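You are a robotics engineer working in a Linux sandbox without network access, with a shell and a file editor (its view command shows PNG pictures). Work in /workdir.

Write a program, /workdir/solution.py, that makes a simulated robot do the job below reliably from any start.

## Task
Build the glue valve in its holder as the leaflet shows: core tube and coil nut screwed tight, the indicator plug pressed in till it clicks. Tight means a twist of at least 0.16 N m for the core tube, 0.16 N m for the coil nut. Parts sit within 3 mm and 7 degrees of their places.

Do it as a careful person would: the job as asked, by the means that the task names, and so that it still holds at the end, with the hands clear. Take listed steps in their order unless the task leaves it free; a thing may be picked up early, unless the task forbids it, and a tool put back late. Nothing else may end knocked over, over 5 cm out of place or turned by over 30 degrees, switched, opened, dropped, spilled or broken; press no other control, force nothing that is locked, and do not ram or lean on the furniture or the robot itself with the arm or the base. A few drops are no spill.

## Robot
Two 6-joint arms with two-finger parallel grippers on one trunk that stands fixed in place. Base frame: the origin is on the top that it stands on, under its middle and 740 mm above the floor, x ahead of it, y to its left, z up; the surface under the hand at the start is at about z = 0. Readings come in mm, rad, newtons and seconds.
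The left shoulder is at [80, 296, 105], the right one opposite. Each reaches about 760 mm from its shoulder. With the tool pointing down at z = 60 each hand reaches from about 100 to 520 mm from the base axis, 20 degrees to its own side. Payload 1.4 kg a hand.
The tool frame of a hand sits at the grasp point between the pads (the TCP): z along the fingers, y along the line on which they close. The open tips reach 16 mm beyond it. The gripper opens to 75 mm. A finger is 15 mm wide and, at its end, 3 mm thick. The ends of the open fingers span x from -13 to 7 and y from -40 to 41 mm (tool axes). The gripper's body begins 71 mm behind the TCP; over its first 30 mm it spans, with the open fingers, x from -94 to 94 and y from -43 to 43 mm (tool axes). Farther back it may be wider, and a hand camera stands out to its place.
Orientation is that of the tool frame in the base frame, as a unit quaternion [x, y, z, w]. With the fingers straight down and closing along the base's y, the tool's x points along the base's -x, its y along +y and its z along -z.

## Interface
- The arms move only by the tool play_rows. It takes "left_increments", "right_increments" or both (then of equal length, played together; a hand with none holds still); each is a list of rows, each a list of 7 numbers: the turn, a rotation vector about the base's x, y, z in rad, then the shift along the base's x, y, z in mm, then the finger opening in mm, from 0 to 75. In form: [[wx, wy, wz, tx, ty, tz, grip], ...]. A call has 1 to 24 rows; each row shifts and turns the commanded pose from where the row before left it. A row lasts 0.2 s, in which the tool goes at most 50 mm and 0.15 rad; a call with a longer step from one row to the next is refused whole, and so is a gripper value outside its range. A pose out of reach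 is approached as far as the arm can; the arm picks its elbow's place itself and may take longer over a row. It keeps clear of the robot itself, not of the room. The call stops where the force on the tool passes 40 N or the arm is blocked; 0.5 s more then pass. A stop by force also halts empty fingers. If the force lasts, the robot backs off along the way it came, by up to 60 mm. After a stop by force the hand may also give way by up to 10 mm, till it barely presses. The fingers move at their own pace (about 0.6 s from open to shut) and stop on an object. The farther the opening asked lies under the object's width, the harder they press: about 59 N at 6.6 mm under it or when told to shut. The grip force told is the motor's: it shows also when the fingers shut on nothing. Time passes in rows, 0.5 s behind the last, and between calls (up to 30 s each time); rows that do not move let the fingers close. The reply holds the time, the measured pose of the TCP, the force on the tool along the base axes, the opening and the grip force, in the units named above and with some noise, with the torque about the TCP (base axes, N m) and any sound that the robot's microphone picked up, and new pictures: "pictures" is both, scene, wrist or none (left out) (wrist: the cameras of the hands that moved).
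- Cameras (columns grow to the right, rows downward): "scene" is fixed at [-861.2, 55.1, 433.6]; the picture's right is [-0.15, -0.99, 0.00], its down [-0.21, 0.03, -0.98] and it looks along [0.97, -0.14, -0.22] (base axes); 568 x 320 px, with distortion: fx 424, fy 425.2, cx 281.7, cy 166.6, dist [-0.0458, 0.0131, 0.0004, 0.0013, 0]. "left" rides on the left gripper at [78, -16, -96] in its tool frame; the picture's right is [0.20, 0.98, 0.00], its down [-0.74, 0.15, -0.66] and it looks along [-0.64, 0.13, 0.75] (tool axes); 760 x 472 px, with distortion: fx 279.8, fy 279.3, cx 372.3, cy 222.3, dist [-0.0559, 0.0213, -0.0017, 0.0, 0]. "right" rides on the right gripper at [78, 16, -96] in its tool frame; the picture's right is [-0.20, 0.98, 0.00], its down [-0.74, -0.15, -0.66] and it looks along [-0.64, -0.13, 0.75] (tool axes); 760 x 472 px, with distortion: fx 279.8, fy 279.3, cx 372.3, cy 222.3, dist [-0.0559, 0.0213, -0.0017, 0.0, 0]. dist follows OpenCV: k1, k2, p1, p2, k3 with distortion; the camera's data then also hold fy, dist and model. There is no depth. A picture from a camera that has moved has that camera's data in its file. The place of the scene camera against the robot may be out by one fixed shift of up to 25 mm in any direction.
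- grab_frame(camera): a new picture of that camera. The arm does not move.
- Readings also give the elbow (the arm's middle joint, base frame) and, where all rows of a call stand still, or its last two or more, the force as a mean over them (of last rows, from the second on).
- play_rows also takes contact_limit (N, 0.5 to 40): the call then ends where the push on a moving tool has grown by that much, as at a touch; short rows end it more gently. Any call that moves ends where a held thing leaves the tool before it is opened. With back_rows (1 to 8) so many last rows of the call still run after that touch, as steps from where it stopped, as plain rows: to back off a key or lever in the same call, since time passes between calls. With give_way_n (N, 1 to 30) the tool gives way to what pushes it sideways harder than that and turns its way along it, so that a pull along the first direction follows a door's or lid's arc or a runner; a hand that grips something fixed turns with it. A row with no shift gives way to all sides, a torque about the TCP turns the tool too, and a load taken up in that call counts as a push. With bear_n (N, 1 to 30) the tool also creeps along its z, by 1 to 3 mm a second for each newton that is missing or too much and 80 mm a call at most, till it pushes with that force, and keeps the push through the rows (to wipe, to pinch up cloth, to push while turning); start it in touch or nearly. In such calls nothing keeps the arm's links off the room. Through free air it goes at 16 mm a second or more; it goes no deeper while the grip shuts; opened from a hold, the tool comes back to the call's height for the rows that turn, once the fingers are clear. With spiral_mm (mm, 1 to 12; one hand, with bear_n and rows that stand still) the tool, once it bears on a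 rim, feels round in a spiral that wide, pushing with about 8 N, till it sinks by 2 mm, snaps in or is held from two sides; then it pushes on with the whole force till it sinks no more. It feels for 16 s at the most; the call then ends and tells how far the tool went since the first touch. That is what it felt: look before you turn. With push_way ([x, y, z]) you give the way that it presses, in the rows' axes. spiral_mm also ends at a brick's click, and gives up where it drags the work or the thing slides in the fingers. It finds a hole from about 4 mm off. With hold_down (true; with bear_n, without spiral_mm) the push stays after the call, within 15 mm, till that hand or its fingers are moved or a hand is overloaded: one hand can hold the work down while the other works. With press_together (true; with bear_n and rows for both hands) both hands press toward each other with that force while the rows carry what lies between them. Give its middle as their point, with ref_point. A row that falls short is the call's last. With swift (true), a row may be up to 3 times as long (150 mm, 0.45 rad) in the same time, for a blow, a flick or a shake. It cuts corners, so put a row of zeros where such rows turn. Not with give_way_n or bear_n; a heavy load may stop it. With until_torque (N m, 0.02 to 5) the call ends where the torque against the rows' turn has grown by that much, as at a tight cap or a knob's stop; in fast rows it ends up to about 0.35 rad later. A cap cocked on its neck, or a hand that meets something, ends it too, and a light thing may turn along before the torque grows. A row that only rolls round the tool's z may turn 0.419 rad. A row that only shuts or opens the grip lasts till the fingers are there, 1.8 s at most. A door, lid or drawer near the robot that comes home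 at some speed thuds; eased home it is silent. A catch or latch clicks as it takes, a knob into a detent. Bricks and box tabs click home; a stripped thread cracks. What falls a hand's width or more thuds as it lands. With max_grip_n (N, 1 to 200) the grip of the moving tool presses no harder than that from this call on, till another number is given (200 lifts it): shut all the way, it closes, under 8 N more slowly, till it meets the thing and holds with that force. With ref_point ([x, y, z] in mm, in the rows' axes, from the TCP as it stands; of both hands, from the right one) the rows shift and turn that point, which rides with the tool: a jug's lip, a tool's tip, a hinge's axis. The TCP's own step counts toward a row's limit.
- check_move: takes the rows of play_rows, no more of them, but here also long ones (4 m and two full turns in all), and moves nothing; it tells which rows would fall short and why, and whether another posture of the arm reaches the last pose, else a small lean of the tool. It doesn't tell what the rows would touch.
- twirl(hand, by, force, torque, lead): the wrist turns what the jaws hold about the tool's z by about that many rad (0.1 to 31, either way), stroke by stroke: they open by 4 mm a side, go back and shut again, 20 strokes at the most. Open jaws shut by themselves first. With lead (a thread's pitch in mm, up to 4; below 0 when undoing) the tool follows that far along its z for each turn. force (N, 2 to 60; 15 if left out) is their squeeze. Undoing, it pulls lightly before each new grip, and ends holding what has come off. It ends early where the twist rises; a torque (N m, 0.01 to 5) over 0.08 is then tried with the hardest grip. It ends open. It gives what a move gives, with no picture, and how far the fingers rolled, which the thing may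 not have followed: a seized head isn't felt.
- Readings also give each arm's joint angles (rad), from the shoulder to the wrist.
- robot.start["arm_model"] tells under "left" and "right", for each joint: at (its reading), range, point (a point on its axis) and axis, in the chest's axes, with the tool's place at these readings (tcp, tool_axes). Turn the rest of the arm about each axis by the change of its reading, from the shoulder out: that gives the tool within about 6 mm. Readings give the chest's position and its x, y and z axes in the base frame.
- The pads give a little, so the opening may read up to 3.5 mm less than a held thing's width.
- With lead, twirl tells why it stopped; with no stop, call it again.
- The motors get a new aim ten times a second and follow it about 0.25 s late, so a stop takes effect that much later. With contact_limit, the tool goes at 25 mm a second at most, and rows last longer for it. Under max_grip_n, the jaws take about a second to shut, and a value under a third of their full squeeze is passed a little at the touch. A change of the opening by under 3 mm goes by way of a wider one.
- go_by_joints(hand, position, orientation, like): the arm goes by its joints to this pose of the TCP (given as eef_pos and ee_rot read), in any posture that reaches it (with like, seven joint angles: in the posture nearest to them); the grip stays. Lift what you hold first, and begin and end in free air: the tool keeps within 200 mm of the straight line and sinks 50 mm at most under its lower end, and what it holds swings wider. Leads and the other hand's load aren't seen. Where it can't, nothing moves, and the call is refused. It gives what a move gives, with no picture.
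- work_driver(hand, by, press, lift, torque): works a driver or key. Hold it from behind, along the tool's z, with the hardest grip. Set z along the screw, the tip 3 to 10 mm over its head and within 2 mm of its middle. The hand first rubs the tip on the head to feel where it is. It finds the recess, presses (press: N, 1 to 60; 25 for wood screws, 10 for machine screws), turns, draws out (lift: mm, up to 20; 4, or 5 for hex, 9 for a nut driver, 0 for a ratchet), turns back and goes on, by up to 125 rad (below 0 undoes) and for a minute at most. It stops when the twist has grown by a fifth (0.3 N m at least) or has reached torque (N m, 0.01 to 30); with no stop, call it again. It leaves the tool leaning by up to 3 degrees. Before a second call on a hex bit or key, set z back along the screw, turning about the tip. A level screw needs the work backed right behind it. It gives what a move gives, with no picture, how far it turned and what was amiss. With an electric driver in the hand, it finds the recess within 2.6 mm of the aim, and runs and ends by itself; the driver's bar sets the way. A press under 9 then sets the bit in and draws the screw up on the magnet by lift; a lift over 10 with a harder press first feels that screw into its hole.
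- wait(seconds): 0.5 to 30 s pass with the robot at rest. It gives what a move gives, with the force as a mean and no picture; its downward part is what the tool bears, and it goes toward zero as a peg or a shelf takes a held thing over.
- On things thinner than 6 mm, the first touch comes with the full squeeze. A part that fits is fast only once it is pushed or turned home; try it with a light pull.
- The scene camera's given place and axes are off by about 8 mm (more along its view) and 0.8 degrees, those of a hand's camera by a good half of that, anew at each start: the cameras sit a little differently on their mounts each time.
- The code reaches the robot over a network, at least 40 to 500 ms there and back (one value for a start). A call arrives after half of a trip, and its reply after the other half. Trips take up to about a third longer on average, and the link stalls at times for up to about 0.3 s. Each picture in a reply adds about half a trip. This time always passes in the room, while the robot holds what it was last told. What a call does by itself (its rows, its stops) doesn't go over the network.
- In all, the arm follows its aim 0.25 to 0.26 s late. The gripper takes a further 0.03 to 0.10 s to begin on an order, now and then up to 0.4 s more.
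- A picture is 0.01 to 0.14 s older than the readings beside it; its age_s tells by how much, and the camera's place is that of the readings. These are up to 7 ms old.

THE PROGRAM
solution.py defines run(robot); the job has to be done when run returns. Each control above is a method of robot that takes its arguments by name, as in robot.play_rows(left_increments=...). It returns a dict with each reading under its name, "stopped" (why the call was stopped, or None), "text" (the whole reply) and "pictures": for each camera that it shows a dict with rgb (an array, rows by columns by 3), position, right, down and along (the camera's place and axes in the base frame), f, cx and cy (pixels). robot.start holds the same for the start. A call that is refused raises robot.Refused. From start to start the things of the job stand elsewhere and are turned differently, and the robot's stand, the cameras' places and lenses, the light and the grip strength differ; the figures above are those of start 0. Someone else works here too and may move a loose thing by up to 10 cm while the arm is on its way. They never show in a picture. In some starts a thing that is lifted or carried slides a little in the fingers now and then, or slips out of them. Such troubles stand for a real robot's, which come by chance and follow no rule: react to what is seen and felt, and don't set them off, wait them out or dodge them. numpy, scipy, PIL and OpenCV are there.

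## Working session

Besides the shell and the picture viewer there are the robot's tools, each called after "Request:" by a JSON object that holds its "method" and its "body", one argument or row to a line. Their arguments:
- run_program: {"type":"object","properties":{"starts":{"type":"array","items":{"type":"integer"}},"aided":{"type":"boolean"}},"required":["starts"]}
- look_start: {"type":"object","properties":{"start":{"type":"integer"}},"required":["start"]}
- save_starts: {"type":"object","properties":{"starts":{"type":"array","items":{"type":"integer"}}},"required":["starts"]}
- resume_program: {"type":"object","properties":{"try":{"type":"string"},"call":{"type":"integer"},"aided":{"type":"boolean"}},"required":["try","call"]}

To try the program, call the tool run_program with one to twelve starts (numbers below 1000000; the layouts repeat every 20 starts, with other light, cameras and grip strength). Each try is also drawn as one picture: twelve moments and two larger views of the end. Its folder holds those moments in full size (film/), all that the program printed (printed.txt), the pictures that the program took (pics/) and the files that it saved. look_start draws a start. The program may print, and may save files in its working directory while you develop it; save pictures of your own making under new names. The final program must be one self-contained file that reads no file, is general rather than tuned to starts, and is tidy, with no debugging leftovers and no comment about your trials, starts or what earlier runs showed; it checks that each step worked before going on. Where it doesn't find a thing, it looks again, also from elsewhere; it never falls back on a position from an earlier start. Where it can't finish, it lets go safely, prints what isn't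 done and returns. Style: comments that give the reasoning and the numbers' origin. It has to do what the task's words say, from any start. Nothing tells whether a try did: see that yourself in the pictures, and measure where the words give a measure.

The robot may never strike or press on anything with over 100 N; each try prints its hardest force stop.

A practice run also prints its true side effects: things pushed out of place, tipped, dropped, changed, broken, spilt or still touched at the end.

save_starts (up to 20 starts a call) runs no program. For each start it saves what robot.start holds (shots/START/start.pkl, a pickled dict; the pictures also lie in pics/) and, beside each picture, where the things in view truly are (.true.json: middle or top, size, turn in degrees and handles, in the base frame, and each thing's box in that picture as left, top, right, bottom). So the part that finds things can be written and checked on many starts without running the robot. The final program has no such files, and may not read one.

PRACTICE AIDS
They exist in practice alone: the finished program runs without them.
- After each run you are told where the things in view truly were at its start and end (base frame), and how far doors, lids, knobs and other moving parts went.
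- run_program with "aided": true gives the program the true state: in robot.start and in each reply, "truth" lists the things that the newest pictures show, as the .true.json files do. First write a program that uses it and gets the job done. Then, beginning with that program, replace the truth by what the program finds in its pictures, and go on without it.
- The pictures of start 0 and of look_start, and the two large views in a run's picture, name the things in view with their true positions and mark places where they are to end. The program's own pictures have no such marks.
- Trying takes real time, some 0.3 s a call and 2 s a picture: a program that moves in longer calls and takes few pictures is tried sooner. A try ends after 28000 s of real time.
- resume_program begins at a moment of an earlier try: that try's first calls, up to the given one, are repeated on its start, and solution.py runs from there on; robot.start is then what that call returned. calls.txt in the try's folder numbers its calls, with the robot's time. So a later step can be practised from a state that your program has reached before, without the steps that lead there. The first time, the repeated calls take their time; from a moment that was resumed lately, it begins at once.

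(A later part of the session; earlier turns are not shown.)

```bash
cd /workdir; cat src/g_world.py src/h_find.py
```

```text
# ---------------------------------------------------------------- the bench as it is seen

def tints(rgb):
    """log(red / green), log(blue / green) and log(green) of each pixel."""
    r, g, b = np.log(cv2.GaussianBlur(rgb.astype(np.float32), (0, 0), .7) + 6).transpose(2, 0, 1)
    return np.dstack([r - g, b - g, g])


def wood_among(tint, usual, within):
    return np.median(np.vstack([tint[(abs(tint - usual) < within).all(-1)], usual]), axis=0)


class Shot(View):
    """A hand camera's picture, with the stance of the arm that took it."""

    def __init__(self, picture, arm):
        self.arm, self.stance = arm, (arm.q, arm.play)
        self.hand, self.seen = hand_model(round(arm.opening)), {}
        super().__init__(picture, np.eye(4))
        self.refresh()

    def refresh(self):
        self.frame = self.arm.camera_frame(*self.stance)
        self.T = self.frame[0]
        self.own_hand = self.hand, self.arm.tool_frame(*self.stance)[0]

    def paints(self):
        """The paint of each pixel.

        Told by its tints less the wood's own in this picture: so taken, they hardly change with
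        the light or the colour cast. In one camera the wood's hue stays within 0.03 and 0.05.
        """
        tint = tints(self.rgb)
        hand = cv2.dilate(self.coarse_cast([self.own_hand]), np.ones((7, 7))) > 0
        red, blue, light = (tint - wood_among(tint[~hand], self.arm.wood, (.06, .1, .6))).transpose(2, 0, 1)
        rules = {HIDDEN: hand, BLUE: (red < -.35) & (blue > .5), RED: (red > .1) & (red + .5 * blue > .2),
                 BRASS: (blue < -.25) & (light > -1.3), BLACK: light + np.minimum(red - blue, 0) < -1.15, GREY: blue - red > .17}
        return np.select(list(rules.values()), list(rules), WOOD).astype(np.uint8)


class World:
    """The arms and the things, as far as they have been seen."""

    def __init__(self, start):
        self.belief = Belief({**Arm.blocks('right'), **Arm.blocks('left'), **dict.fromkeys(MODELS, 6)})
        self.arms = {name: Arm(name, start, self.belief) for name in HANDS}
        self.lost = {}                  # for each thing that has to be looked for: where it was last
        self.shots = []                 # the pictures that were taken to look round
        self.clutter = np.full((71, 141), 999.)
        self.carrier = {}               # for each known thing: the arm that holds it, or None

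    def other(self, arm):
        return next(other for other in self.arms.values() if other is not arm)

    def frame(self, name):
        arm = self.carrier[name]
        return self.belief.frame(name, arm.tool_frame() if arm else self.belief.ground())

    def at(self, name):
        return self.frame(name)[0]

    def last_seen(self, name):
        return self.lost[name] if name in self.lost else self.at(name)

    def placed(self, but=()):
        return [(MODELS[name], self.at(name)) for name in self.carrier if name not in but] + [MOUNTS]

    def set_down(self, name, T, cov, tie=None):
        self.carrier[name] = None
        self.lost.pop(name, None)
        self.belief.put(name, T, cov, tie)

    def lose(self, name):
        if name in self.carrier:
            self.lost[name] = self.at(name)
            del self.carrier[name]

    def is_gone(self, shot, name):
        """Whether a picture shows bare wood, and none of its edges, where a thing should be."""
        if name in shot.seen and shot.seen[name].quality > .4:
            return False
        middle = middle_of(name)[0]
        points = apply(self.at(name), middle + .7 * (part_points(name)[:, :3] - middle))
        shown = shot.shows(points, self.hiding(shot, but=[name]))
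        return shown.mean() > .7 and np.mean(label_at(shot.paints, shot.pixels(points[None, shown])) == WOOD) > .9

    def wood_at(self, spots, paints=lambda shot: shot.paints):
        """For spots on the bench, the pictures' vote: from 1 (all show wood) to -1 (all show something else)."""
        votes = []
        for shot in self.shots:
            shot.refresh()
            paint = label_at(paints(shot), shot.pixels(np.insert(spots.astype(float), 2, 0, -1)))
            votes.append(np.select([paint == WOOD, paint != HIDDEN], [1, -1], 0))
        return np.sum(votes, 0) / np.maximum(np.count_nonzero(votes, 0), 1)

    def map_clutter(self):
        """For the bench in cells of 10 mm: how far it is to the next thing that is none of the job's."""
        spots = 10 * np.mgrid[-70:71, 0:71].T[..., ::-1]
        apart = gap_to(self.placed(), spots[..., None, :] @ np.eye(2, 4) + [0, 0, 5, 0]) > 20
        strange = cv2.morphologyEx(np.uint8(apart & (self.wood_at(spots, self.unexplained) < -.5)), cv2.MORPH_OPEN, np.ones((3, 3)))
        self.clutter = 10 * cv2.distanceTransform(1 - strange, cv2.DIST_L2, 5) - 5

    def gap_to_clutter(self, balls):
        """Such things are taken to be 75 mm high."""
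        x, y = np.moveaxis(np.rint(balls[..., :2] / 10 + [0, 70]).clip(0, [70, 140]).astype(int), -1, 0)
        return (np.maximum(self.clutter[x, y], balls[..., 2] - 75) - balls[..., 3]).min(-1)

    def looseness(self, name, T):
        """How far a thing that was just found may be from its stance: on the holder's plate it may lean."""
        middle = apply(T, middle_of(name)[0])
        leans = name in PARTS and gap_to([(MODELS['holder'], self.at('holder'))], moved_balls(T, part_points(name))[None]) < 6
        cov = spread((5, 5, 5), (10, 10, 10)) if leans else spread((5, 5, .1), (.1, .1, 10))
        return carry(T[:3, 3] - middle) @ cov @ carry(T[:3, 3] - middle).T

    def unexplained(self, shot, name=None):
        """A picture's paints, less what the known things (but one) account for."""
        shot.refresh()
        drawn, paints = shot.coarse_cast(self.placed(but=[name])), shot.paints.copy()
        near = lambda mask, pixels: cv2.dilate(mask.astype(np.uint8), np.ones((2 * pixels + 1,) * 2)) > 0
        for paint, seen in *zip(*[(BLUE, BRASS, GREY, BLACK, RED)] * 2), (MIRROR, GREY), (MIRROR, BRASS):
            paints[near(drawn == paint, 3) & (paints == seen)] = HIDDEN
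        paints[np.where(paints == WOOD, drawn > 0, near(drawn == HIDDEN, 10))] = HIDDEN
        return paints

    def may_have_turned(self, name, degrees):
        """Allow for an unseen turn of a part about its own axis."""
        axes = twice(self.belief.value[name])
        self.belief.loosen(name, axes @ spread(0, (0, 0, degrees)) @ axes.T)

    def respin(self, name, up):
        """Turn a round part's frame about its axis till its x points most toward `up`."""
        up = up @ self.at(name)[:3, :2]
        if name in ROUND and norm(up) > .3:
            self.belief.value[name] = self.belief.value[name] @ turn(Z, heading(up))

    def hiding(self, shot, but=()):
        hands = [shot.own_hand] + [(hand_model(round(arm.opening)), arm.T) for arm in self.arms.values() if arm is not shot.arm]
        return hands + self.placed(but)

    def fit(self, shot, name, extra=0.):
        """Look for a known thing where it should be; `extra` widens the search."""
        shot.refresh()
        frame, hiding = self.frame(name), self.hiding(shot, but=[name])
        T, cov = frame[0], self.belief.cov(against(frame, shot.frame)) + self.blur(shot, name, frame[0]) + extra
        return Fit(shot, MODELS[name], T, cov, hiding)

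    def slip(self, name):
        """How a held part may slide and turn between the pads (covariance in the tool's axes)."""
        held = self.belief.value[name]
        down = self.carrier[name].T[2, :3] * [1, 0, 1]
        cov = spread((2, .03, 2), (.1, 5, .1))
        cov[:3, :3] += 3 ** 2 * np.outer(down, down)
        return carry(held[:3, 3] - PAD) @ cov @ carry(held[:3, 3] - PAD).T

    @staticmethod
    def blur(shot, name, T):
        """What no number of edge points removes: a fifth of a pixel, and 0.2 mm in the model's size."""
        corners = corners_of(MODELS[name])
        lever, size = T[:3, :3] @ corners.mean(0), np.sort(np.ptp(corners, axis=0))[1] / 2
        sight = T[:3, 3] + lever - shot.eye
        cov = spread(.2 * norm(sight) / shot.K[0, 0], .2 + np.degrees(.1 / size))
        cov[:3, :3] += (.2 / size) ** 2 * np.outer(sight, sight)
        return carry(-lever) @ cov @ carry(-lever).T

    def absorb(self, shot, name, fit):
        frame = self.frame(name)
        damp = inv(np.eye(6) + fit.info @ self.blur(shot, name, frame[0]))
        self.belief.learn(against(frame, shot.frame), damp @ fit.info, damp @ fit.pull)
        shot.refresh()

    def refit(self, shot, name, fit, guesses):
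        """The fit of a held part, or a clearly better one: slid down by some mm, and with `slip` scaled."""
        tool, held, slip = shot.arm.T, self.belief.value[name], self.slip(name)
        best = max(1.3 * fit.quality, .38), fit, held, 0
        for mm, scale in guesses:
            self.belief.value[name] = moved = pose(-mm * unit(tool[2, :3] * [1, 0, 1])) @ held
            slid = self.fit(shot, name, scale * twice(tool) @ slip @ twice(tool).T)
            if slid.count >= 25 and slid.quality > best[0]:
                best = slid.quality, slid, moved, scale
        _, fit, self.belief.value[name], scale = best
        self.belief.loosen(name, scale * slip)
        return fit

    def track(self, shot, names=None):
        """Fit the known things, the surest first. Leaves each one's quality in shot.seen."""
        doubt = {name: self.belief.cov(against(self.frame(name), shot.frame))[:3, :3].trace() for name in self.carrier}
        for name in sorted(names or doubt, key=lambda name: (name != 'holder', doubt[name])):
            if name == 'leaflet' or name != 'holder' and norm(self.at(name)[:3, 3] - shot.eye) > 380:
                continue
            fit = self.fit(shot, name)
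            if self.carrier[name] is shot.arm:
                fit = self.refit(shot, name, fit, [(0, 1)])
                # In the valve too little of a part shows to tell a far slip from chance.
                if fit.quality < .4 and not (at_valve(self, name) and depth_of(self, name) > STEPS[name].clear + 5):
                    fit = self.refit(shot, name, fit, [(6, 1), (12, 1), (18, 1), (0, 9)])
            if fit.count >= 20:
                shot.seen[name] = fit
                if fit.quality > .35 and fit.surprise < 5:
                    self.absorb(shot, name, fit)

    def review(self, shots, names):
        """Track things in earlier pictures; in each, the arm had a rest error of its own."""
        for shot in shots:
            self.belief.fade((shot.arm.name, 'rest'), 0, np.diag(REST_SD ** 2))
            self.track(shot, names)
            self.belief.fade((shot.arm.name, 'rest'), 0, np.diag(REST_SD ** 2))

    def attach(self, name, arm):
        """From now on a thing goes with this arm's tool, or (None) stays on the bench."""
        frame, parent = self.frame(name), arm.tool_frame() if arm else self.belief.ground()
        self.belief.put(name, inv(parent[0]) @ frame[0], np.zeros((6, 6)), twice(parent[0]).T @ against(frame, parent))
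        self.carrier[name] = arm

    def grasped(self, name, arm):
        """The fingers have shut: that moves a part to their middle and its axis into their plane."""
        self.attach(name, arm)
        held = self.belief.value[name]
        if abs(held[1, 2]) > .7:            # from end to end
            return self.belief.loosen(name, spread(1, 2))
        lever = held[:3, 2] * (held[:3, 2] @ (PAD - held[:3, 3]))
        self.belief.loosen(name, carry(-lever) @ spread((.25, 1, .25), (2, 1, 2)) @ carry(-lever).T)
        A = np.array([carry(lever)[1] / .2, np.r_[0, 0, 0, np.cross(held[:3, 2], Y)] / (.5 * DEG)])
        miss = -np.array([(held[1, 3] + lever[1]) / .2, held[1, 2] / (.5 * DEG)])
        self.belief.learn(np.eye(len(self.belief.P))[self.belief.rows[name]], A.T @ A, A.T @ miss)

    def learn_camera(self, arm, pictures):
        """From pictures of the bench: the wood's tints, and the camera's place by the two fingertips.

        The brightest value of each pixel over several pictures leaves the dark fingers on a
        clean ground. The end of a finger, as it shows, is 6.5 mm ahead of the TCP, 1.6 mm
        outside its pad and 16 mm along the tool.
        """
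        arm.wood = np.median([wood_among(tints(p['rgb']), (.15, -.3, 5), (.14, .2, .6)) for p in pictures], axis=0)
        key = arm.name, 'camera'
        given = self.belief.value[key]
        view = View({**pictures[0], 'rgb': np.max([p['rgb'] for p in pictures], axis=0)}, given)
        tips = np.array([[6.5, s * (arm.opening / 2 + 1.6), 16] for s in (1, -1)])
        seen = [finger_end(view.lab[..., 0], *uv) for uv in view.pixels(tips).astype(int)]
        tips, seen, normals = np.repeat(tips, 2, 0), np.repeat(seen, 2, 0), np.tile(np.eye(2), (2, 1))
        G = np.eye(len(self.belief.P))[self.belief.rows[key]]
        change = np.zeros(6)
        for _ in range(4):
            view.T = nudge(given, change)
            A = -view.sensitivity(tips, normals, view.eye) / .3         # good to 0.3 pixels
            pull = A.T @ (((seen - view.pixels(tips)) * normals).sum(1) / .3 + A @ change)
            change = np.linalg.solve(A.T @ A + inv(self.belief.cov(G)), pull)
        self.belief.learn(G, A.T @ A, pull)


def finger_end(lightness, u, v, zoom=6):
    """The highest pixel of the dark wedge that comes into the patch round (u, v) from below."""
    patch = cv2.resize(lightness[v - 45:v + 60, u - 50:u + 50], None, fx=zoom, fy=zoom, interpolation=cv2.INTER_CUBIC)
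    level = (np.percentile(patch[-10 * zoom:], 3) + np.median(patch)) / 2
    for _ in range(2):
        labels = cv2.connectedComponents((patch < level).astype(np.uint8))[1]
        rows, columns = np.nonzero(labels == np.bincount(labels[-5 * zoom:].ravel(), minlength=2)[1:].argmax() + 1)
        y = rows.min()
        x = columns[rows < y + 2.5 * zoom].mean()
        near = patch[max(y - 5 * zoom, 0):y + 10 * zoom, max(int(x) - 8 * zoom, 0):int(x) + 8 * zoom]
        level = np.percentile(near, [3, 70]).mean()
    return np.array([u - 50, v - 45]) + (np.array([x, y]) + .5) / zoom - .5


# ---------------------------------------------------------------- finding things

KEY = {**dict.fromkeys(MODELS, GREY), 'holder': RED, 'rack': BLACK, 'coil': BLACK, 'body': BLUE, 'nozzle': BRASS, 'nut': BRASS}

IN_RACK = {'spring': 24, 'plug': 21}        # the height of the part's foot in one of the rack's four holes

# What a pixel (column: the paint seen) says for a thing that has a paint there (row). Steel
# mirrors the wood. The first row is for a margin round the thing, where it should have ended.
#                wood blue brass grey black red hidden
GAIN = {WOOD: [0, -1, -1, -1, -1, -1, -.1],
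        BLUE: [-1, 1, -.5, .2, .3, -.5, 0],
        BRASS: [-.7, -.5, 1, -.3, 0, -.2, 0],
        GREY: [-.25, -.5, -.5, 1, 0, -.5, 0],
        BLACK: [-1, -.3, .2, .2, 1, -.3, 0],
        RED: [-.7, -.5, 0, 0, .2, 1, 0],
        MIRROR: [0, -.5, 0, .7, 0, -.5, 0]}


def blobs(mask):
    """Middle and size (pixels) of each connected patch of a mask."""
    mask = cv2.morphologyEx(mask.astype(np.uint8), cv2.MORPH_OPEN, np.ones((2, 2)))
    stats, middles = cv2.connectedComponentsWithStats(cv2.morphologyEx(mask, cv2.MORPH_CLOSE, np.ones((5, 5))))[2:]
    return zip(middles[1:], stats[1:, cv2.CC_STAT_AREA])


def middle_of(name):
    corners = corners_of(MODELS[name])
    return (corners.min(0) + corners.max(0)) / 2, norm(np.ptp(corners, axis=0)) / 2


def resting(name, R, spot=(0, 0)):
    """The pose in which a thing, turned by R, touches the bench with its middle over a spot."""
    return pose(np.r_[spot - apply(R, middle_of(name)[0])[:2], -apply(R, corners_of(MODELS[name]))[:, 2].min()]) @ R


def ways_to_rest(name):
    """How a thing can be turned when it rests on the bench: upright first, then lying with its x up."""
    upright, lying, over = turn(Y, (0, -90, 180))
    return {'holder': [upright], 'rack': [upright], 'needle': [lying],
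            'tube': [upright, turn(Y, -99.5)]                   # on its collar's rim and its shoulder
            }.get(name, [upright, lying, over] + [*turn(X, (-90, 90))] * (name not in ROUND))


@functools.lru_cache
def stances(name, lean=0):
    """The same as poses, at turns 20 degrees apart; with `lean`, the lying ones with an end propped up."""
    return [resting(name, spin @ turn(Y, lean) @ R) for R in ways_to_rest(name) if not lean or abs(R[2, 2]) < .5
            for spin in turn(Z, [0] if name in ROUND and abs(R[2, 2]) > .9 else range(0, 360, 20))]


Sighting = collections.namedtuple('Sighting', 'merit T shot views usual')     # views: in how many its edges fit


class Finder:
    """Looks for one thing in some pictures: first by its paints, then by its edges."""

    def __init__(self, world, name, shots, near, within):
        self.world, self.name, self.shots, self.near, self.within = world, name, shots, near, within
        self.middle, self.radius = middle_of(name)
        self.paints = {shot: world.unexplained(shot, name) for shot in shots}

    def match(self, shot, T, reach):
        """How well the thing's paints agree with a picture (up to 1), and its pose, best shifted by
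        up to `reach` sixteenths of its radius."""
        middle = apply(T, self.middle)
        centre, step = shot.pixels(middle), self.radius * shot.K[0, 0] / max((middle - shot.eye) @ shot.T[:3, 2], 50) / 16
        grid = lambda n: centre + step * np.mgrid[-n:n + 1, -n:n + 1].T
        drawn = cast([(MODELS[self.name], T)], shot.eye, shot.rays(grid(19)).reshape(-1, 3))[1].reshape(39, 39)
        seen = label_at(self.paints[shot], grid(19 + reach))
        margin = cv2.dilate(drawn, np.ones((7, 7))).astype(bool) & ~cv2.dilate(drawn, np.ones((3, 3))).astype(bool)
        total = lambda values, mask: cv2.matchTemplate(np.float32(values), np.float32(mask), cv2.TM_CCORR)
        mean = lambda paint, mask: total(np.take(GAIN[paint], seen), mask) / np.maximum(total(seen != HIDDEN, mask), .6 * mask.sum() + .1)
        weights = np.sqrt(np.bincount(drawn[drawn > 0]))        # small patches, like the red inlet, tell the turn
        scores = mean(0, margin) + sum(mean(paint, drawn == paint) * w / weights.sum() for paint, w in enumerate(weights) if w)
        best = np.unravel_index(scores.argmax(), scores.shape)
        return scores[best], pose(shot.at_height(grid(reach)[best], middle[2]) - middle) @ T

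    def guesses(self, shot):
        """For each patch of the thing's main paint and of about its size, the stances that match best."""
        leaflet = [(MODELS[name], self.world.at(name)) for name in self.world.carrier if name == 'leaflet']
        for centre, pixels in blobs(self.paints[shot] == KEY[self.name]):
            spot = shot.at_height(centre, 15)
            sight = spot - shot.eye
            size = np.sqrt(pixels) * (sight @ shot.T[:3, 2]) / shot.K[0, 0] / self.radius
            within = min(400 + 4 * self.radius, first_hit(leaflet, shot.eye, unit(sight)[None])[0])
            if norm(sight) < within and .25 < size < 2.2 and pixels > 20 and norm(spot[:2] - self.near) < self.within:
                # On the holder's plate a part is 8 mm higher; across its edge a round one leans.
                outside = (abs(apply(inv(self.world.at('holder')), spot)[:2]) - (62, 44)).max() if self.name in PARTS else 99
                for floor, lean in [(0, 0)] + [(8, 0)] * int(outside < 0) + [(0, 17), (0, -17)] * int(abs(outside) < 25 and self.name in ROUND):
                    poses = [pose(shot.at_height(centre, m[2] + floor) - m) @ T for T in stances(self.name, lean) for m in [apply(T, self.middle)]
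                             if self.name != 'holder' or T[:3, 1] @ spot > 0]       # its lettering faces the worker
                    yield from sorted((self.match(shot, T, 8) for T in poses), key=lambda match: -match[0] * self.usual(match[1]))[:3]

    def seats(self):
        """Sightings of the spring or the plug in the rack's holes.

        The white leaflet may be right behind them, so clear edges are enough; an empty hole's fit to 0.37 in the mean.
        """
        for x in (-66, -22, 22, 66) if self.name in IN_RACK and 'rack' in self.world.carrier else ():
            T = self.world.at('rack') @ pose((x, 0, IN_RACK[self.name]))
            points = apply(T, part_points(self.name)[:, :3])
            size = {shot: shot.shows(points, self.world.hiding(shot, but=[self.name])).mean() / norm(shot.eye - T[:3, 3]) for shot in self.shots}
            shots = [shot for shot in sorted(size, key=size.get, reverse=True)[:3] if size[shot] >= max(size.values()) / 2]
            edges, poses = map(np.array, zip(*(self.check(shot, T) for shot in shots)))
            if edges.mean() > .45 or edges.max() > .36 and self.scores(T).max() > .15:
                yield Sighting(edges.mean(), poses[edges.argmax()], shots[edges.argmax()], (edges > .36).sum(), True)

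    def spots(self):
        """The likeliest poses on the bench, each with the picture that gave it."""
        guesses = [(score, T, shot) for shot in self.shots for score, T in self.guesses(shot) if score > .1]
        things, distinct = self.world.placed(but=[self.name, 'holder']), []
        for _, T, shot in sorted(guesses, key=lambda guess: -guess[0]):
            if len(distinct) < 20 and not any(self.alike(T, other) for other, _ in distinct):
                distinct += [(T, shot)] * int(gap_to(things, moved_balls(T, part_points(self.name))[None])[0] > -7)
        for T, shot in sorted(distinct, key=lambda guess: -self.scores(guess[0]).sum() * self.usual(guess[0]))[:6]:
            middle = pose(apply(T, self.middle))
            turned = [self.match(shot, middle @ spin @ inv(middle) @ T, 3) for spin in turn(Z, range(-15, 16, 5))]
            yield max(turned, key=lambda match: match[0])[1], shot

    def scores(self, T):
        """The paints' agreement in each picture; those from afar count less."""
        return np.array([self.match(shot, T, 5)[0] * min(1, 350 / norm(shot.eye - T[:3, 3])) ** 2 for shot in self.shots])

    def alike(self, T, other):
        turned = angle_between(T[:3, 2], other[:3, 2]) if self.name in ROUND else norm(rotvec(T @ inv(other))) / DEG
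        return turned < 25 and norm(apply(T, self.middle) - apply(other, self.middle)) < min(self.radius / 2, 15)

    def usual(self, T):
        """Of stances that look much alike, the one in which such a thing is laid out is the likelier."""
        as_laid_out = abs(T[2, 2] - ways_to_rest(self.name)[0][2, 2]) < .1 and T[2, 3] > IN_RACK.get(self.name, 0) - 5
        return 1.25 if as_laid_out else 1

    def check(self, shot, T):
        """Lay the model on the picture's edges. Gives their quality and the pose, at the same height."""
        cov = self.world.belief.cov(against((T, 0), shot.frame)) + self.world.looseness(self.name, T)
        fit = Fit(shot, MODELS[self.name], T, cov, self.world.hiding(shot, but=[self.name]))
        was, found = apply(T, self.middle), apply(fit.T, self.middle)
        spin = turn(Z, rotvec(fit.T @ inv(T))[2] / DEG)
        return fit.quality * min(1, fit.count / 30), pose(shot.at_height(shot.pixels(found), was[2])) @ spin @ pose(-was) @ T

    def on_bench(self):
        """Sightings on the bench. The edges of other things fit to 0.35 at most."""
        for T, shot in self.spots():
            quality, T = self.check(shot, T)
            paint = self.scores(T)
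            others = [self.shots[k] for k in np.argsort(-paint)[:3] if paint[k] > .1 and self.shots[k] is not shot]
            edges = np.array([quality] + [self.check(other, T)[0] for other in others[:2]])
            if edges.max() > .36 and paint.max() > .15:
                yield Sighting(edges.mean() * paint.clip(-.1).sum() * self.usual(T), T, shot, (edges > .36).sum(), self.usual(T) > 1)

    def best(self):
        found = self.shots and (list(self.seats()) or list(self.on_bench()))
        return max(found, key=lambda sighting: sighting.merit, default=None)

    def accept(self, sighting):
        T, first, world = sighting.T, sighting.shot, self.world
        aside = np.sqrt(world.belief.cov(against((T, 0), first.frame)).diagonal()[:2].max())
        world.set_down(self.name, T, world.looseness(self.name, T) + spread((aside, aside, 0), 0))
        world.review(sorted(self.shots, key=lambda shot: (shot is not first, shot.arm is not first.arm, norm(shot.eye - T[:3, 3]))), [self.name])


def find_leaflet(world):
    """It stands behind the holder, facing the same way: a footprint with wood before and beside it."""
    cell, best = 5, []
    spots = np.mgrid[-450:451:cell, 0:451:cell].T
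    shape = np.ones((22, 96), np.float32)           # 110 x 480 mm
    shape[6:, 6:-6] = -.5
    for yaw in range(-12, 13, 2):
        T = world.at('holder') @ turn(Z, yaw)
        wood = world.wood_at(apply(T, np.insert(spots, 2, 0, -1))[..., :2]).astype(np.float32)
        _, score, _, (u, v) = cv2.minMaxLoc(cv2.matchTemplate(wood, shape, cv2.TM_CCORR))
        best.append((score / abs(shape).sum(), T @ pose((*spots[v, u] + [47.5 * cell, 5.5 * cell + 96], 0))))
    return max(best, key=lambda found: found[0])[1]
```

```bash
cd /workdir; cat off.py; cat dev/e5.py; cat dev/e4.py; cat dev/common.py; cat dev/log.py; cat a16.py; cat m.sh
```

```text
from rp import *
def world_from(path):
    d=os.path.dirname(path); n,value,P,car,arms,rest=pickle.load(open(path,'rb')); W=World(pickle.load(open(d+'/first.pkl','rb')))
    W.belief.value.update(value); W.belief.P=P; W.carrier={k:v and W.arms[v] for k,v in car.items()}; W.__dict__.update(rest)
    for h,x in arms.items(): W.arms[h].__dict__.update(x)
    for h,(q,play),p in pickle.load(open(d+'/shots.pkl','rb')): a=W.arms[h]; a.q,a.play,a.opening=q,play,75; W.shots.append(Shot(p,a))
    for h,x in arms.items(): W.arms[h].__dict__.update(x)
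    return W
def desc(m):
    G=m.grasp.tool
    return '%.1f %s lean %.0f h %.1f w %.0f'%(m.cost,m.arm.name[0],np.copysign(angle_between(G[:3,2],-Z),-G[2,0]),apply(G,PAD)[2],m.grasp.width)+('' if m.spot is None else ' -> %s z%.0f'%(m.spot[:2,3].round(),m.spot[2,2]))
# practice only: the fingers let a part fall once, at the lift or on the way, to try the recovery
LIMIT[0]=2600
DROPPED=set(); _take=Hands.take; _travel=Rig.travel
def drop(g,arm,name):
    DROPPED.add(name); print('DROP',name,g.world.at(name)[:3,3].round())
    g.call('play_rows',**{arm.name+'_increments':[[0,0,0,0,0,0,float(min(arm.opening+10,75))]]}); g.play(arm,[arm.aim])
def take(g,name,move):
    if name in DROPPED or name not in VICTIMS: return _take(g,name,move)
    g.seize(name,move); g.lift(move.arm,30)
    if LUCK.random()<.3:
        q=move.arm.q; T=place_of(g.world,name,-60)@inv(g.world.belief.value[name]); goal=move.arm.angles(T)
        goal=g.raised(move.arm,q,40); goal[0]+=LUCK.uniform(-.08,.08); g.travel(move.arm,goal)
    drop(g,move.arm,name)
Hands.take=take
_run=run
def run(robot):
    global LUCK,VICTIMS
    LUCK=np.random.default_rng(int(robot.start['pictures']['left']['rgb'].sum())); VICTIMS=set(LUCK.choice(PARTS,4,replace=False))
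    R=Logged(robot); pickle.dump(R.start,open('first.pkl','wb'))
    try: _run(R)
    except Exception: print(traceback.format_exc()[-900:])
    R.save()
def run(robot):
    R=Logged(robot); path,last=open('/workdir/dev/resume.txt').read().split()
    try:
        g=restore(R,path); first=path.split('ck_')[1][:-4]
        for a in g.world.arms.values(): a.read(R.start); a.grip=a.opening; g.realign(a)
        g.world.lose(first)
        for name in PARTS[PARTS.index(first):PARTS.index(last)+1]: g.assemble(name)
        if last=='plug': g.check()
    except Exception: print(traceback.format_exc()[-900:])
    R.save()
import sys
def truth_pose(t):
    n=SHORT.get(t['name'],t['name']); c=np.array(t['centre']); R=turn(Z,t['yaw']+180*(n=='coil')); off={'body':7.3,'coil':13.5}.get(n,0)
    if t['tilt']>45: return pose(c)@R@turn(X,90)@pose((0,0,-t['size'][2]/2))
    return pose(c)@R@pose((-off,0,-t['size'][2]/2))
def draw(view,things,hiding=(),pad=14,size=400,text=None,gamma=.75,centre=None,mm=45):
    U=[view.outline(m,T,[t for j,t in enumerate(things) if j!=i]+list(hiding),3.5)[1] for i,(m,T) in enumerate(things)]
    c=view.pixels(centre).clip(-500,1500); r=int(mm*280/norm(centre-view.eye)); k=size/(2*r); lo=c.astype(int)-r
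    M=np.array([[k,0,(.5-lo[0])*k-.5],[0,k,(.5-lo[1])*k-.5]])
    im=cv2.warpAffine(np.ascontiguousarray(view.rgb[:,:,::-1]),M,(size,size),flags=cv2.INTER_CUBIC); im=(255*(im/255.)**gamma).astype(np.uint8)
    for uu,c in zip(U,[(0,255,0),(255,0,255),(0,255,255),(255,255,0),(0,0,255)]*4):
        for p in (uu-lo+.5)*k-.5:
            if 0<=min(p) and max(p)<size: cv2.circle(im,(int(round(p[0]*4)),int(round(p[1]*4))),3,c,-1,cv2.LINE_AA,2)
    im=cv2.rotate(im,cv2.ROTATE_180)
    if text: cv2.putText(im,str(text),(3,15),0,.5,(0,0,0),3); cv2.putText(im,str(text),(3,15),0,.5,(255,255,255),1)
    return im
def now(g): return len(g.robot.log)-1+g.robot.base
def show(g,shot,name,text=''):
    W=g.world; n=now(g); os.makedirs('o',exist_ok=True)
    if name not in W.carrier:
        trace(n,text,'(no %s)'%name)
        if name in W.lost: cv2.imwrite(f'o/{n:04d}.jpg',draw(shot,W.placed(),W.hiding(shot)[:2],centre=W.lost[name][:3,3],text=f'{n} {shot.arm.name[0]} lost {name} {text}'))
        return
    c=apply(W.at(name),corners_of(MODELS[name]).mean(0))
    cv2.imwrite(f'o/{n:04d}.jpg',draw(shot,W.placed(),W.hiding(shot)[:2],centre=c,text=f'{n} {shot.arm.name[0]} {name} {text}'))
    T,G=W.frame(name); st=STEPS.get(name); t=g.robot.truth.get(name); fresh=any(SHORT.get(x['name'])==name for x in g.reply.get('truth') or []); rel=''; mate=None
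    if st:
        p=apply(T,st.nose*Z); M,GM=W.frame(st.mate); m=apply(M,st.mouth); d=(p-m)@W.at('holder')[:3,:3]
        if norm(d[:2])<40: mate=st.mate; rel=f'xy {d[:2]} depth {-d[2]:.1f} sd {np.sqrt(W.belief.cov((carry(p-T[:3,3])@G-carry(p-M[:3,3])@GM)[:3]).diagonal())}'
    trace(n,shot.arm.name[0],text,name,' '.join(f'{k[:3]}={v.quality:.2f}/{v.surprise:.1f}' for k,v in shot.seen.items() if k in(name,'holder',mate)),'|',rel,f'z {T[2,3]:.1f} tilt {angle_between(T[:3,2],Z):.1f}',*(('| true',[int(x) for x in t['centre']],'foot',int(t['foot_top_z'][0]),'tilt',t['tilt'],'yaw',int(t['yaw'])) if fresh else ()))
    g.robot.log[-1]['world']=(dict(W.belief.value),{k:v and v.name for k,v in W.carrier.items()},shot.T,shot.own_hand[1],text,name)
_look=Rig.look
def look(g,arm,*a,**k):
    shot=_look(g,arm,*a,**k); f=sys._getframe(1)
    while f.f_code.co_name in('look','<lambda>','<listcomp>','<genexpr>'): f=f.f_back
    show(g,shot,TAG[0] or 'holder',f.f_code.co_name); return shot
Rig.look=look
def checkpoint(g,tag):
    n=now(g); W=g.world
    if not os.path.exists('shots.pkl'): pickle.dump([(x.arm.name,x.stance,dict(rgb=x.rgb,f=x.K[0,0],fy=x.K[1,1],cx=x.K[0,2],cy=x.K[1,2])) for x in W.shots],open('shots.pkl','wb'))
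    pickle.dump((n,W.belief.value,W.belief.P,{k:v and v.name for k,v in W.carrier.items()},{h:{k:v for k,v in a.__dict__.items() if k not in('belief','links')} for h,a in W.arms.items()},{k:v for k,v in W.__dict__.items() if k not in('belief','arms','carrier','shots')}),open(f'ck_{tag}.pkl','wb'))
    trace('CHECKPOINT',tag,n)
def restore(R,path):
    d=os.path.dirname(path); n,value,P,car,arms,rest=pickle.load(open(path,'rb')); st=R.start; R.start=pickle.load(open(d+'/first.pkl','rb'))
    if hasattr(R,'log'): pickle.dump(R.start,open('first.pkl','wb'))
    g=Job(R); R.start=st; R.base=n; W=g.world; g.reply=st; g.fixed={x for x in('tube','nut','plug') if PARTS.index(x)<(PARTS+('check',)).index(path.split('ck_')[1][:-4])}
    W.belief.value.update(value); W.belief.P=P; W.carrier={k:v and W.arms[v] for k,v in car.items()}; W.__dict__.update(rest)
    for h,(q,play),p in pickle.load(open(d+'/shots.pkl','rb')): a=W.arms[h]; a.q,a.play,a.opening=q,play,75; W.shots.append(Shot(p,a))
    for h,x in arms.items(): W.arms[h].__dict__.update(x)
    return g
_assemble=Job.assemble
def assemble(g,name):
    TAG[0]=name; checkpoint(g,name); _assemble(g,name); t=g.robot.truth.get(name)
    trace('*** ok',name,now(g),*((t['foot_top_z'][0],t['tilt']) if t else ()))
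Job.assemble=assemble
_plan=Planner.plan
def plan(p,*a):
    m=_plan(p,*a); G=m.grasp.tool; T=p.world.at(p.name)
    (trace if m.spot is None else print)('plan',p.name,round(m.cost,1),m.arm.name,'lean',np.copysign(angle_between(G[:3,2],-Z),-G[2,0]).round(),'at',T[:3,3].round(),None if m.spot is None else m.spot[:3,3].round()); return m
Planner.plan=plan
_best=Finder.best
def best(f):
    b=_best(f); t=RB[0].truth.get(f.name); trace('find',f.name,len(f.shots),b and (round(b.merit,2),b.views,apply(b.T,f.middle).round(),b.T[2,2].round(1)),t and (t['centre'],t['tilt'])); return b
Finder.best=best
_lookout=Hands.lookout
def lookout(g,points,*a):
    sh=_lookout(g,points,*a); trace('lookout',points.mean(0).round(),sh and (sh.arm.name,sh.eye.round())); return sh
Hands.lookout=lookout
_pulse=Rig.pulse
def pulse(g,arm,wanted):
    q,aim,kick=arm.q.copy(),arm.aim.copy(),arm.kick.copy(); _pulse(g,arm,wanted); g.robot.log[-1]['pulse']=(arm.name,q,aim,kick,wanted,arm.q.copy(),arm.aim.copy())
Rig.pulse=pulse
_play=Rig.play
def play(g,arm,aims,**k):
    q,aim=arm.q.copy(),arm.aim.copy(); r=_play(g,arm,aims,**k); g.robot.log[-1]['play']=(arm.name,q,aim,np.array(aims),arm.q.copy(),g.held_by(arm),sys._getframe(1).f_code.co_name); return r
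Rig.play=play
_stroke=Builder.stroke
def stroke(g,arm,name,poses):
    R=[]
    try:
        for r in _stroke(g,arm,name,poses): R.append(r); yield r
    finally: trace('stroke',now(g),arm.name[0],np.round(R,2),arm.opening,g.reply[arm.name+'_grasp_force'])
Builder.stroke=stroke
_check=Job.check
def check(g):
    checkpoint(g,'check'); _check(g); trace('final',*[(n,round(g.depth(n),1),round((g.yaw(n)+90)%180-90,1)) for n in('body','coil','nut','plug')])
    print(*['%s %d/%d/%d'%(n[:3],t['foot_top_z'][0],t['tilt'],t['yaw']) for n in PARTS if (t:=g.robot.truth.get(n))])
Job.check=check
_Rinit=Rig.__init__
def Rinit(g,robot): _Rinit(g,robot); g.setbacks=g.setbacks[:2]
Rig.__init__=Rinit
import pickle, time, os, traceback, sys
np.set_printoptions(suppress=True,precision=2,linewidth=170); cv2.setNumThreads(1)
_tr=open('trace.txt','w',buffering=1); _print=print
def trace(*a): _print(*a,file=_tr)
def print(*a): _print('@%d'%(len(RB[0].log)-1+RB[0].base),*a); trace('***',*a)
RB=[None]
class Logged:
    def __init__(s,robot): RB[0]=s; s._r=robot; s.start=robot.start; s.Refused=robot.Refused; s.log=[dict(call='start',args={},rep=robot.start,h=None,tag=None)]; s.t0=time.time(); s.c0=time.process_time(); s.truth={}; s.base=0
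    def __getattr__(s,k):
        def f(**a):
            assert len(s.log)<LIMIT[0],'call limit'; rep=getattr(s._r,k)(**a); lite=dict(rep)
            lite['pictures']={h:{**p,'rgb':cv2.imencode('.jpg',p['rgb'],[1,97,cv2.IMWRITE_JPEG_SAMPLING_FACTOR,0x111111])[1]} for h,p in rep.get('pictures',{}).items()}
            s.log.append(dict(call=k,args=a,rep=lite,h=a.get('camera'),tag=TAG[0]))
            for t in rep.get('truth') or []: s.truth[SHORT.get(t['name'],t['name'])]=t
            if rep['stopped'] or 'short' in rep['text'] or 'hear' in rep['text']: print('!',k,rep['stopped'],[l[:160] for l in rep['text'].split('\n') if 'short' in l or 'hear' in l])
            return rep
        return f
    def save(s): pickle.dump(s.log,open('log.pkl','wb')); print('real',round(time.time()-s.t0),'cpu',round(time.process_time()-s.c0),'sim',s.log[-1]['rep']['time_s'])
TAG=['']; LIMIT=[1700]
SHORT={'valve body':'body','brass nozzle':'nozzle','armature needle':'needle','return spring':'spring','core tube':'tube','round coil':'coil','coil nut':'nut','indicator plug':'plug','valve parts block':'rack'}
MMD=np.array([1,1,1,DEG,DEG,DEG])
from off import *
from multiprocessing import Pool
def one(a):
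    run,part=a.split(':'); cv2.setNumThreads(1)
    W=world_from(f'runs/{run}/ck_{part}.pkl'); g=Job.__new__(Job); g.world=W
    for arm in W.arms.values(): g.choose_home(arm)
    out=f'{a} homes {[round(x.home[0]/DEG) for x in W.arms.values()]} at {W.at(part)[:3,3].round()} z {W.at(part)[:3,2].round(2)}'
    try:
        for k in range(3):
            m=Planner(W,part).plan(); out+=' | '+desc(m)
            if m.spot is None: break
            W.set_down(part,m.spot,spread(1,1))
    except Trouble as e: out+=f' TROUBLE {e}'
    print(out,flush=True)
if __name__=='__main__': Pool(2).map(one,sys.argv[1:],1)
# m.sh RUNDIR n1 n2 ... (or a-b) -> v/a.png
cd /workdir; python3 - "$@" <<'P'
import sys,glob,os
from mont import mont
d=glob.glob('runs/'+sys.argv[1]+'*')[0]; have=sorted(int(f[:-4]) for f in os.listdir(d+'/o')); N=[]
for a in sys.argv[2:]:
    lo,hi=(a.split('-')*2)[:2]; N+=[n for n in have if int(lo)<=n<=int(hi)]
N=N or have; mont([f'{d}/o/{n:04d}.jpg' for n in N[:15]],min(5,len(N)),'v/a.png',360); print(N)
P
```

```bash
cd /workdir; for s in 51 54 56; do echo == $s; grep -nE 'insert|\*\*\*|plan|CHECK|final|find|DROP|drop' runs/039_start$s/trace.txt | cut -c1-220 | tail -22; done
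```

```text
== 51
74:find nozzle 2 (np.float64(1.44), np.int64(2), array([220.,  -3.,  17.]), np.float64(-1.0)) ([223.0, -7.0, 17.0], 180)
75:*** nozzle: neither hand can bring the nozzle into the valve
76:find nozzle 1 (np.float64(0.72), np.int64(1), array([221.,  -3.,  17.]), np.float64(-1.0)) ([223.0, -7.0, 17.0], 180)
79:find nozzle 2 (np.float64(1.49), np.int64(2), array([220.,  -2.,  17.]), np.float64(-1.0)) ([223.0, -7.0, 17.0], 180)
80:*** nozzle: neither hand can bring the nozzle into the valve
81:find nozzle 1 (np.float64(0.79), np.int64(1), array([221.,  -2.,  17.]), np.float64(-1.0)) ([223.0, -7.0, 17.0], 180)
84:find nozzle 2 (np.float64(1.5), np.int64(2), array([221.,  -2.,  17.]), np.float64(-1.0)) ([223.0, -7.0, 17.0], 180)
85:*** nozzle: neither hand can bring the nozzle into the valve
86:find nozzle 1 (np.float64(0.72), np.int64(1), array([220.,  -3.,  17.]), np.float64(-1.0)) ([223.0, -7.0, 17.0], 180)
89:find nozzle 2 (np.float64(1.5), np.int64(2), array([220.,  -2.,  17.]), np.float64(-1.0)) ([223.0, -7.0, 17.0], 180)
90:*** nozzle: neither hand can bring the nozzle into the valve
91:find nozzle 1 (np.float64(0.77), np.int64(1), array([220.,  -2.,  17.]), np.float64(-1.0)) ([223.0, -7.0, 17.0], 180)
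94:find nozzle 2 (np.float64(1.46), np.int64(2), array([220.,  -2.,  17.]), np.float64(-1.0)) ([223.0, -7.0, 17.0], 180)
95:*** nozzle: neither hand can bring the nozzle into the valve
96:find nozzle 1 (np.float64(0.7), np.int64(1), array([220.,  -3.,  17.]), np.float64(-1.0)) ([223.0, -7.0, 17.0], 180)
99:find nozzle 2 (np.float64(1.46), np.int64(2), array([220.,  -2.,  17.]), np.float64(-1.0)) ([223.0, -7.0, 17.0], 180)
100:*** nozzle: neither hand can bring the nozzle into the valve
101:find nozzle 1 (np.float64(0.76), np.int64(1), array([220.,  -2.,  17.]), np.float64(-1.0)) ([223.0, -7.0, 17.0], 180)
104:find nozzle 2 (np.float64(1.51), np.int64(2), array([220.,  -2.,  17.]), np.float64(-1.0)) ([223.0, -7.0, 17.0], 180)
105:*** nozzle: neither hand can bring the nozzle into the valve
106:*** Not done: nozzle, needle, spring, tube, coil, nut, plug (the nozzle is not in place)
107:*** real 665 cpu 103 sim 522.3
== 54
68:find nozzle 2 (np.float64(1.24), np.int64(2), array([447., 185.,  17.]), np.float64(-1.0)) ([449.0, 190.0, 17.0], 180)
69:*** nozzle: neither hand can bring the nozzle into the valve
70:find nozzle 1 (np.float64(0.63), np.int64(1), array([447., 185.,  17.]), np.float64(-1.0)) ([449.0, 190.0, 17.0], 180)
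73:find nozzle 2 (np.float64(1.31), np.int64(2), array([446., 185.,  17.]), np.float64(-1.0)) ([449.0, 190.0, 17.0], 180)
74:*** nozzle: neither hand can bring the nozzle into the valve
75:find nozzle 1 (np.float64(0.69), np.int64(1), array([447., 184.,  17.]), np.float64(-1.0)) ([449.0, 190.0, 17.0], 180)
78:find nozzle 2 (np.float64(1.34), np.int64(2), array([447., 185.,  17.]), np.float64(-1.0)) ([449.0, 190.0, 17.0], 180)
79:*** nozzle: neither hand can bring the nozzle into the valve
80:find nozzle 1 (np.float64(0.64), np.int64(1), array([447., 185.,  17.]), np.float64(-1.0)) ([449.0, 190.0, 17.0], 180)
83:find nozzle 2 (np.float64(1.28), np.int64(2), array([446., 186.,  17.]), np.float64(-1.0)) ([449.0, 190.0, 17.0], 180)
84:*** nozzle: neither hand can bring the nozzle into the valve
85:find nozzle 1 (np.float64(0.67), np.int64(1), array([447., 184.,  17.]), np.float64(-1.0)) ([449.0, 190.0, 17.0], 180)
88:find nozzle 2 (np.float64(1.31), np.int64(2), array([447., 185.,  17.]), np.float64(-1.0)) ([449.0, 190.0, 17.0], 180)
89:*** nozzle: neither hand can bring the nozzle into the valve
90:find nozzle 1 (np.float64(0.64), np.int64(1), array([447., 185.,  17.]), np.float64(-1.0)) ([449.0, 190.0, 17.0], 180)
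93:find nozzle 2 (np.float64(1.24), np.int64(2), array([447., 185.,  17.]), np.float64(-1.0)) ([449.0, 190.0, 17.0], 180)
94:*** nozzle: neither hand can bring the nozzle into the valve
95:find nozzle 1 (np.float64(0.61), np.int64(1), array([446., 184.,  17.]), np.float64(-1.0)) ([449.0, 190.0, 17.0], 180)
98:find nozzle 2 (np.float64(1.26), np.int64(2), array([447., 185.,  17.]), np.float64(-1.0)) ([449.0, 190.0, 17.0], 180)
99:*** nozzle: neither hand can bring the nozzle into the valve
100:*** Not done: nozzle, needle, spring, tube, coil, nut, plug (the nozzle is not in place)
101:*** real 637 cpu 110 sim 508.5
== 56
85:find nozzle 2 (np.float64(1.22), np.int64(2), array([210., 258.,  17.]), np.float64(-1.0)) ([206.0, 260.0, 17.0], 180)
86:*** nozzle: neither hand can bring the nozzle into the valve
87:find nozzle 1 (np.float64(0.59), np.int64(1), array([210., 258.,  17.]), np.float64(-1.0)) ([206.0, 260.0, 17.0], 180)
90:find nozzle 2 (np.float64(1.22), np.int64(2), array([209., 258.,  17.]), np.float64(-1.0)) ([206.0, 260.0, 17.0], 180)
91:*** nozzle: neither hand can bring the nozzle into the valve
92:find nozzle 1 (np.float64(0.65), np.int64(1), array([211., 257.,  17.]), np.float64(-1.0)) ([206.0, 260.0, 17.0], 180)
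95:find nozzle 2 (np.float64(1.27), np.int64(2), array([210., 258.,  17.]), np.float64(-1.0)) ([206.0, 260.0, 17.0], 180)
96:*** nozzle: neither hand can bring the nozzle into the valve
97:find nozzle 1 (np.float64(0.61), np.int64(1), array([210., 258.,  17.]), np.float64(-1.0)) ([206.0, 260.0, 17.0], 180)
100:find nozzle 2 (np.float64(1.28), np.int64(2), array([209., 258.,  17.]), np.float64(-1.0)) ([206.0, 260.0, 17.0], 180)
101:*** nozzle: neither hand can bring the nozzle into the valve
102:find nozzle 1 (np.float64(0.66), np.int64(1), array([210., 258.,  17.]), np.float64(-1.0)) ([206.0, 260.0, 17.0], 180)
105:find nozzle 2 (np.float64(1.24), np.int64(2), array([210., 258.,  17.]), np.float64(-1.0)) ([206.0, 260.0, 17.0], 180)
106:*** nozzle: neither hand can bring the nozzle into the valve
107:find nozzle 1 (np.float64(0.59), np.int64(1), array([210., 258.,  17.]), np.float64(-1.0)) ([206.0, 260.0, 17.0], 180)
110:find nozzle 2 (np.float64(1.24), np.int64(2), array([210., 258.,  17.]), np.float64(-1.0)) ([206.0, 260.0, 17.0], 180)
111:*** nozzle: neither hand can bring the nozzle into the valve
112:find nozzle 1 (np.float64(0.65), np.int64(1), array([210., 258.,  17.]), np.float64(-1.0)) ([206.0, 260.0, 17.0], 180)
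115:find nozzle 2 (np.float64(1.23), np.int64(2), array([210., 258.,  17.]), np.float64(-1.0)) ([206.0, 260.0, 17.0], 180)
116:*** nozzle: neither hand can bring the nozzle into the valve
117:*** Not done: nozzle, needle, spring, tube, coil, nut, plug (the nozzle is not in place)
118:*** real 707 cpu 140 sim 561.4
```

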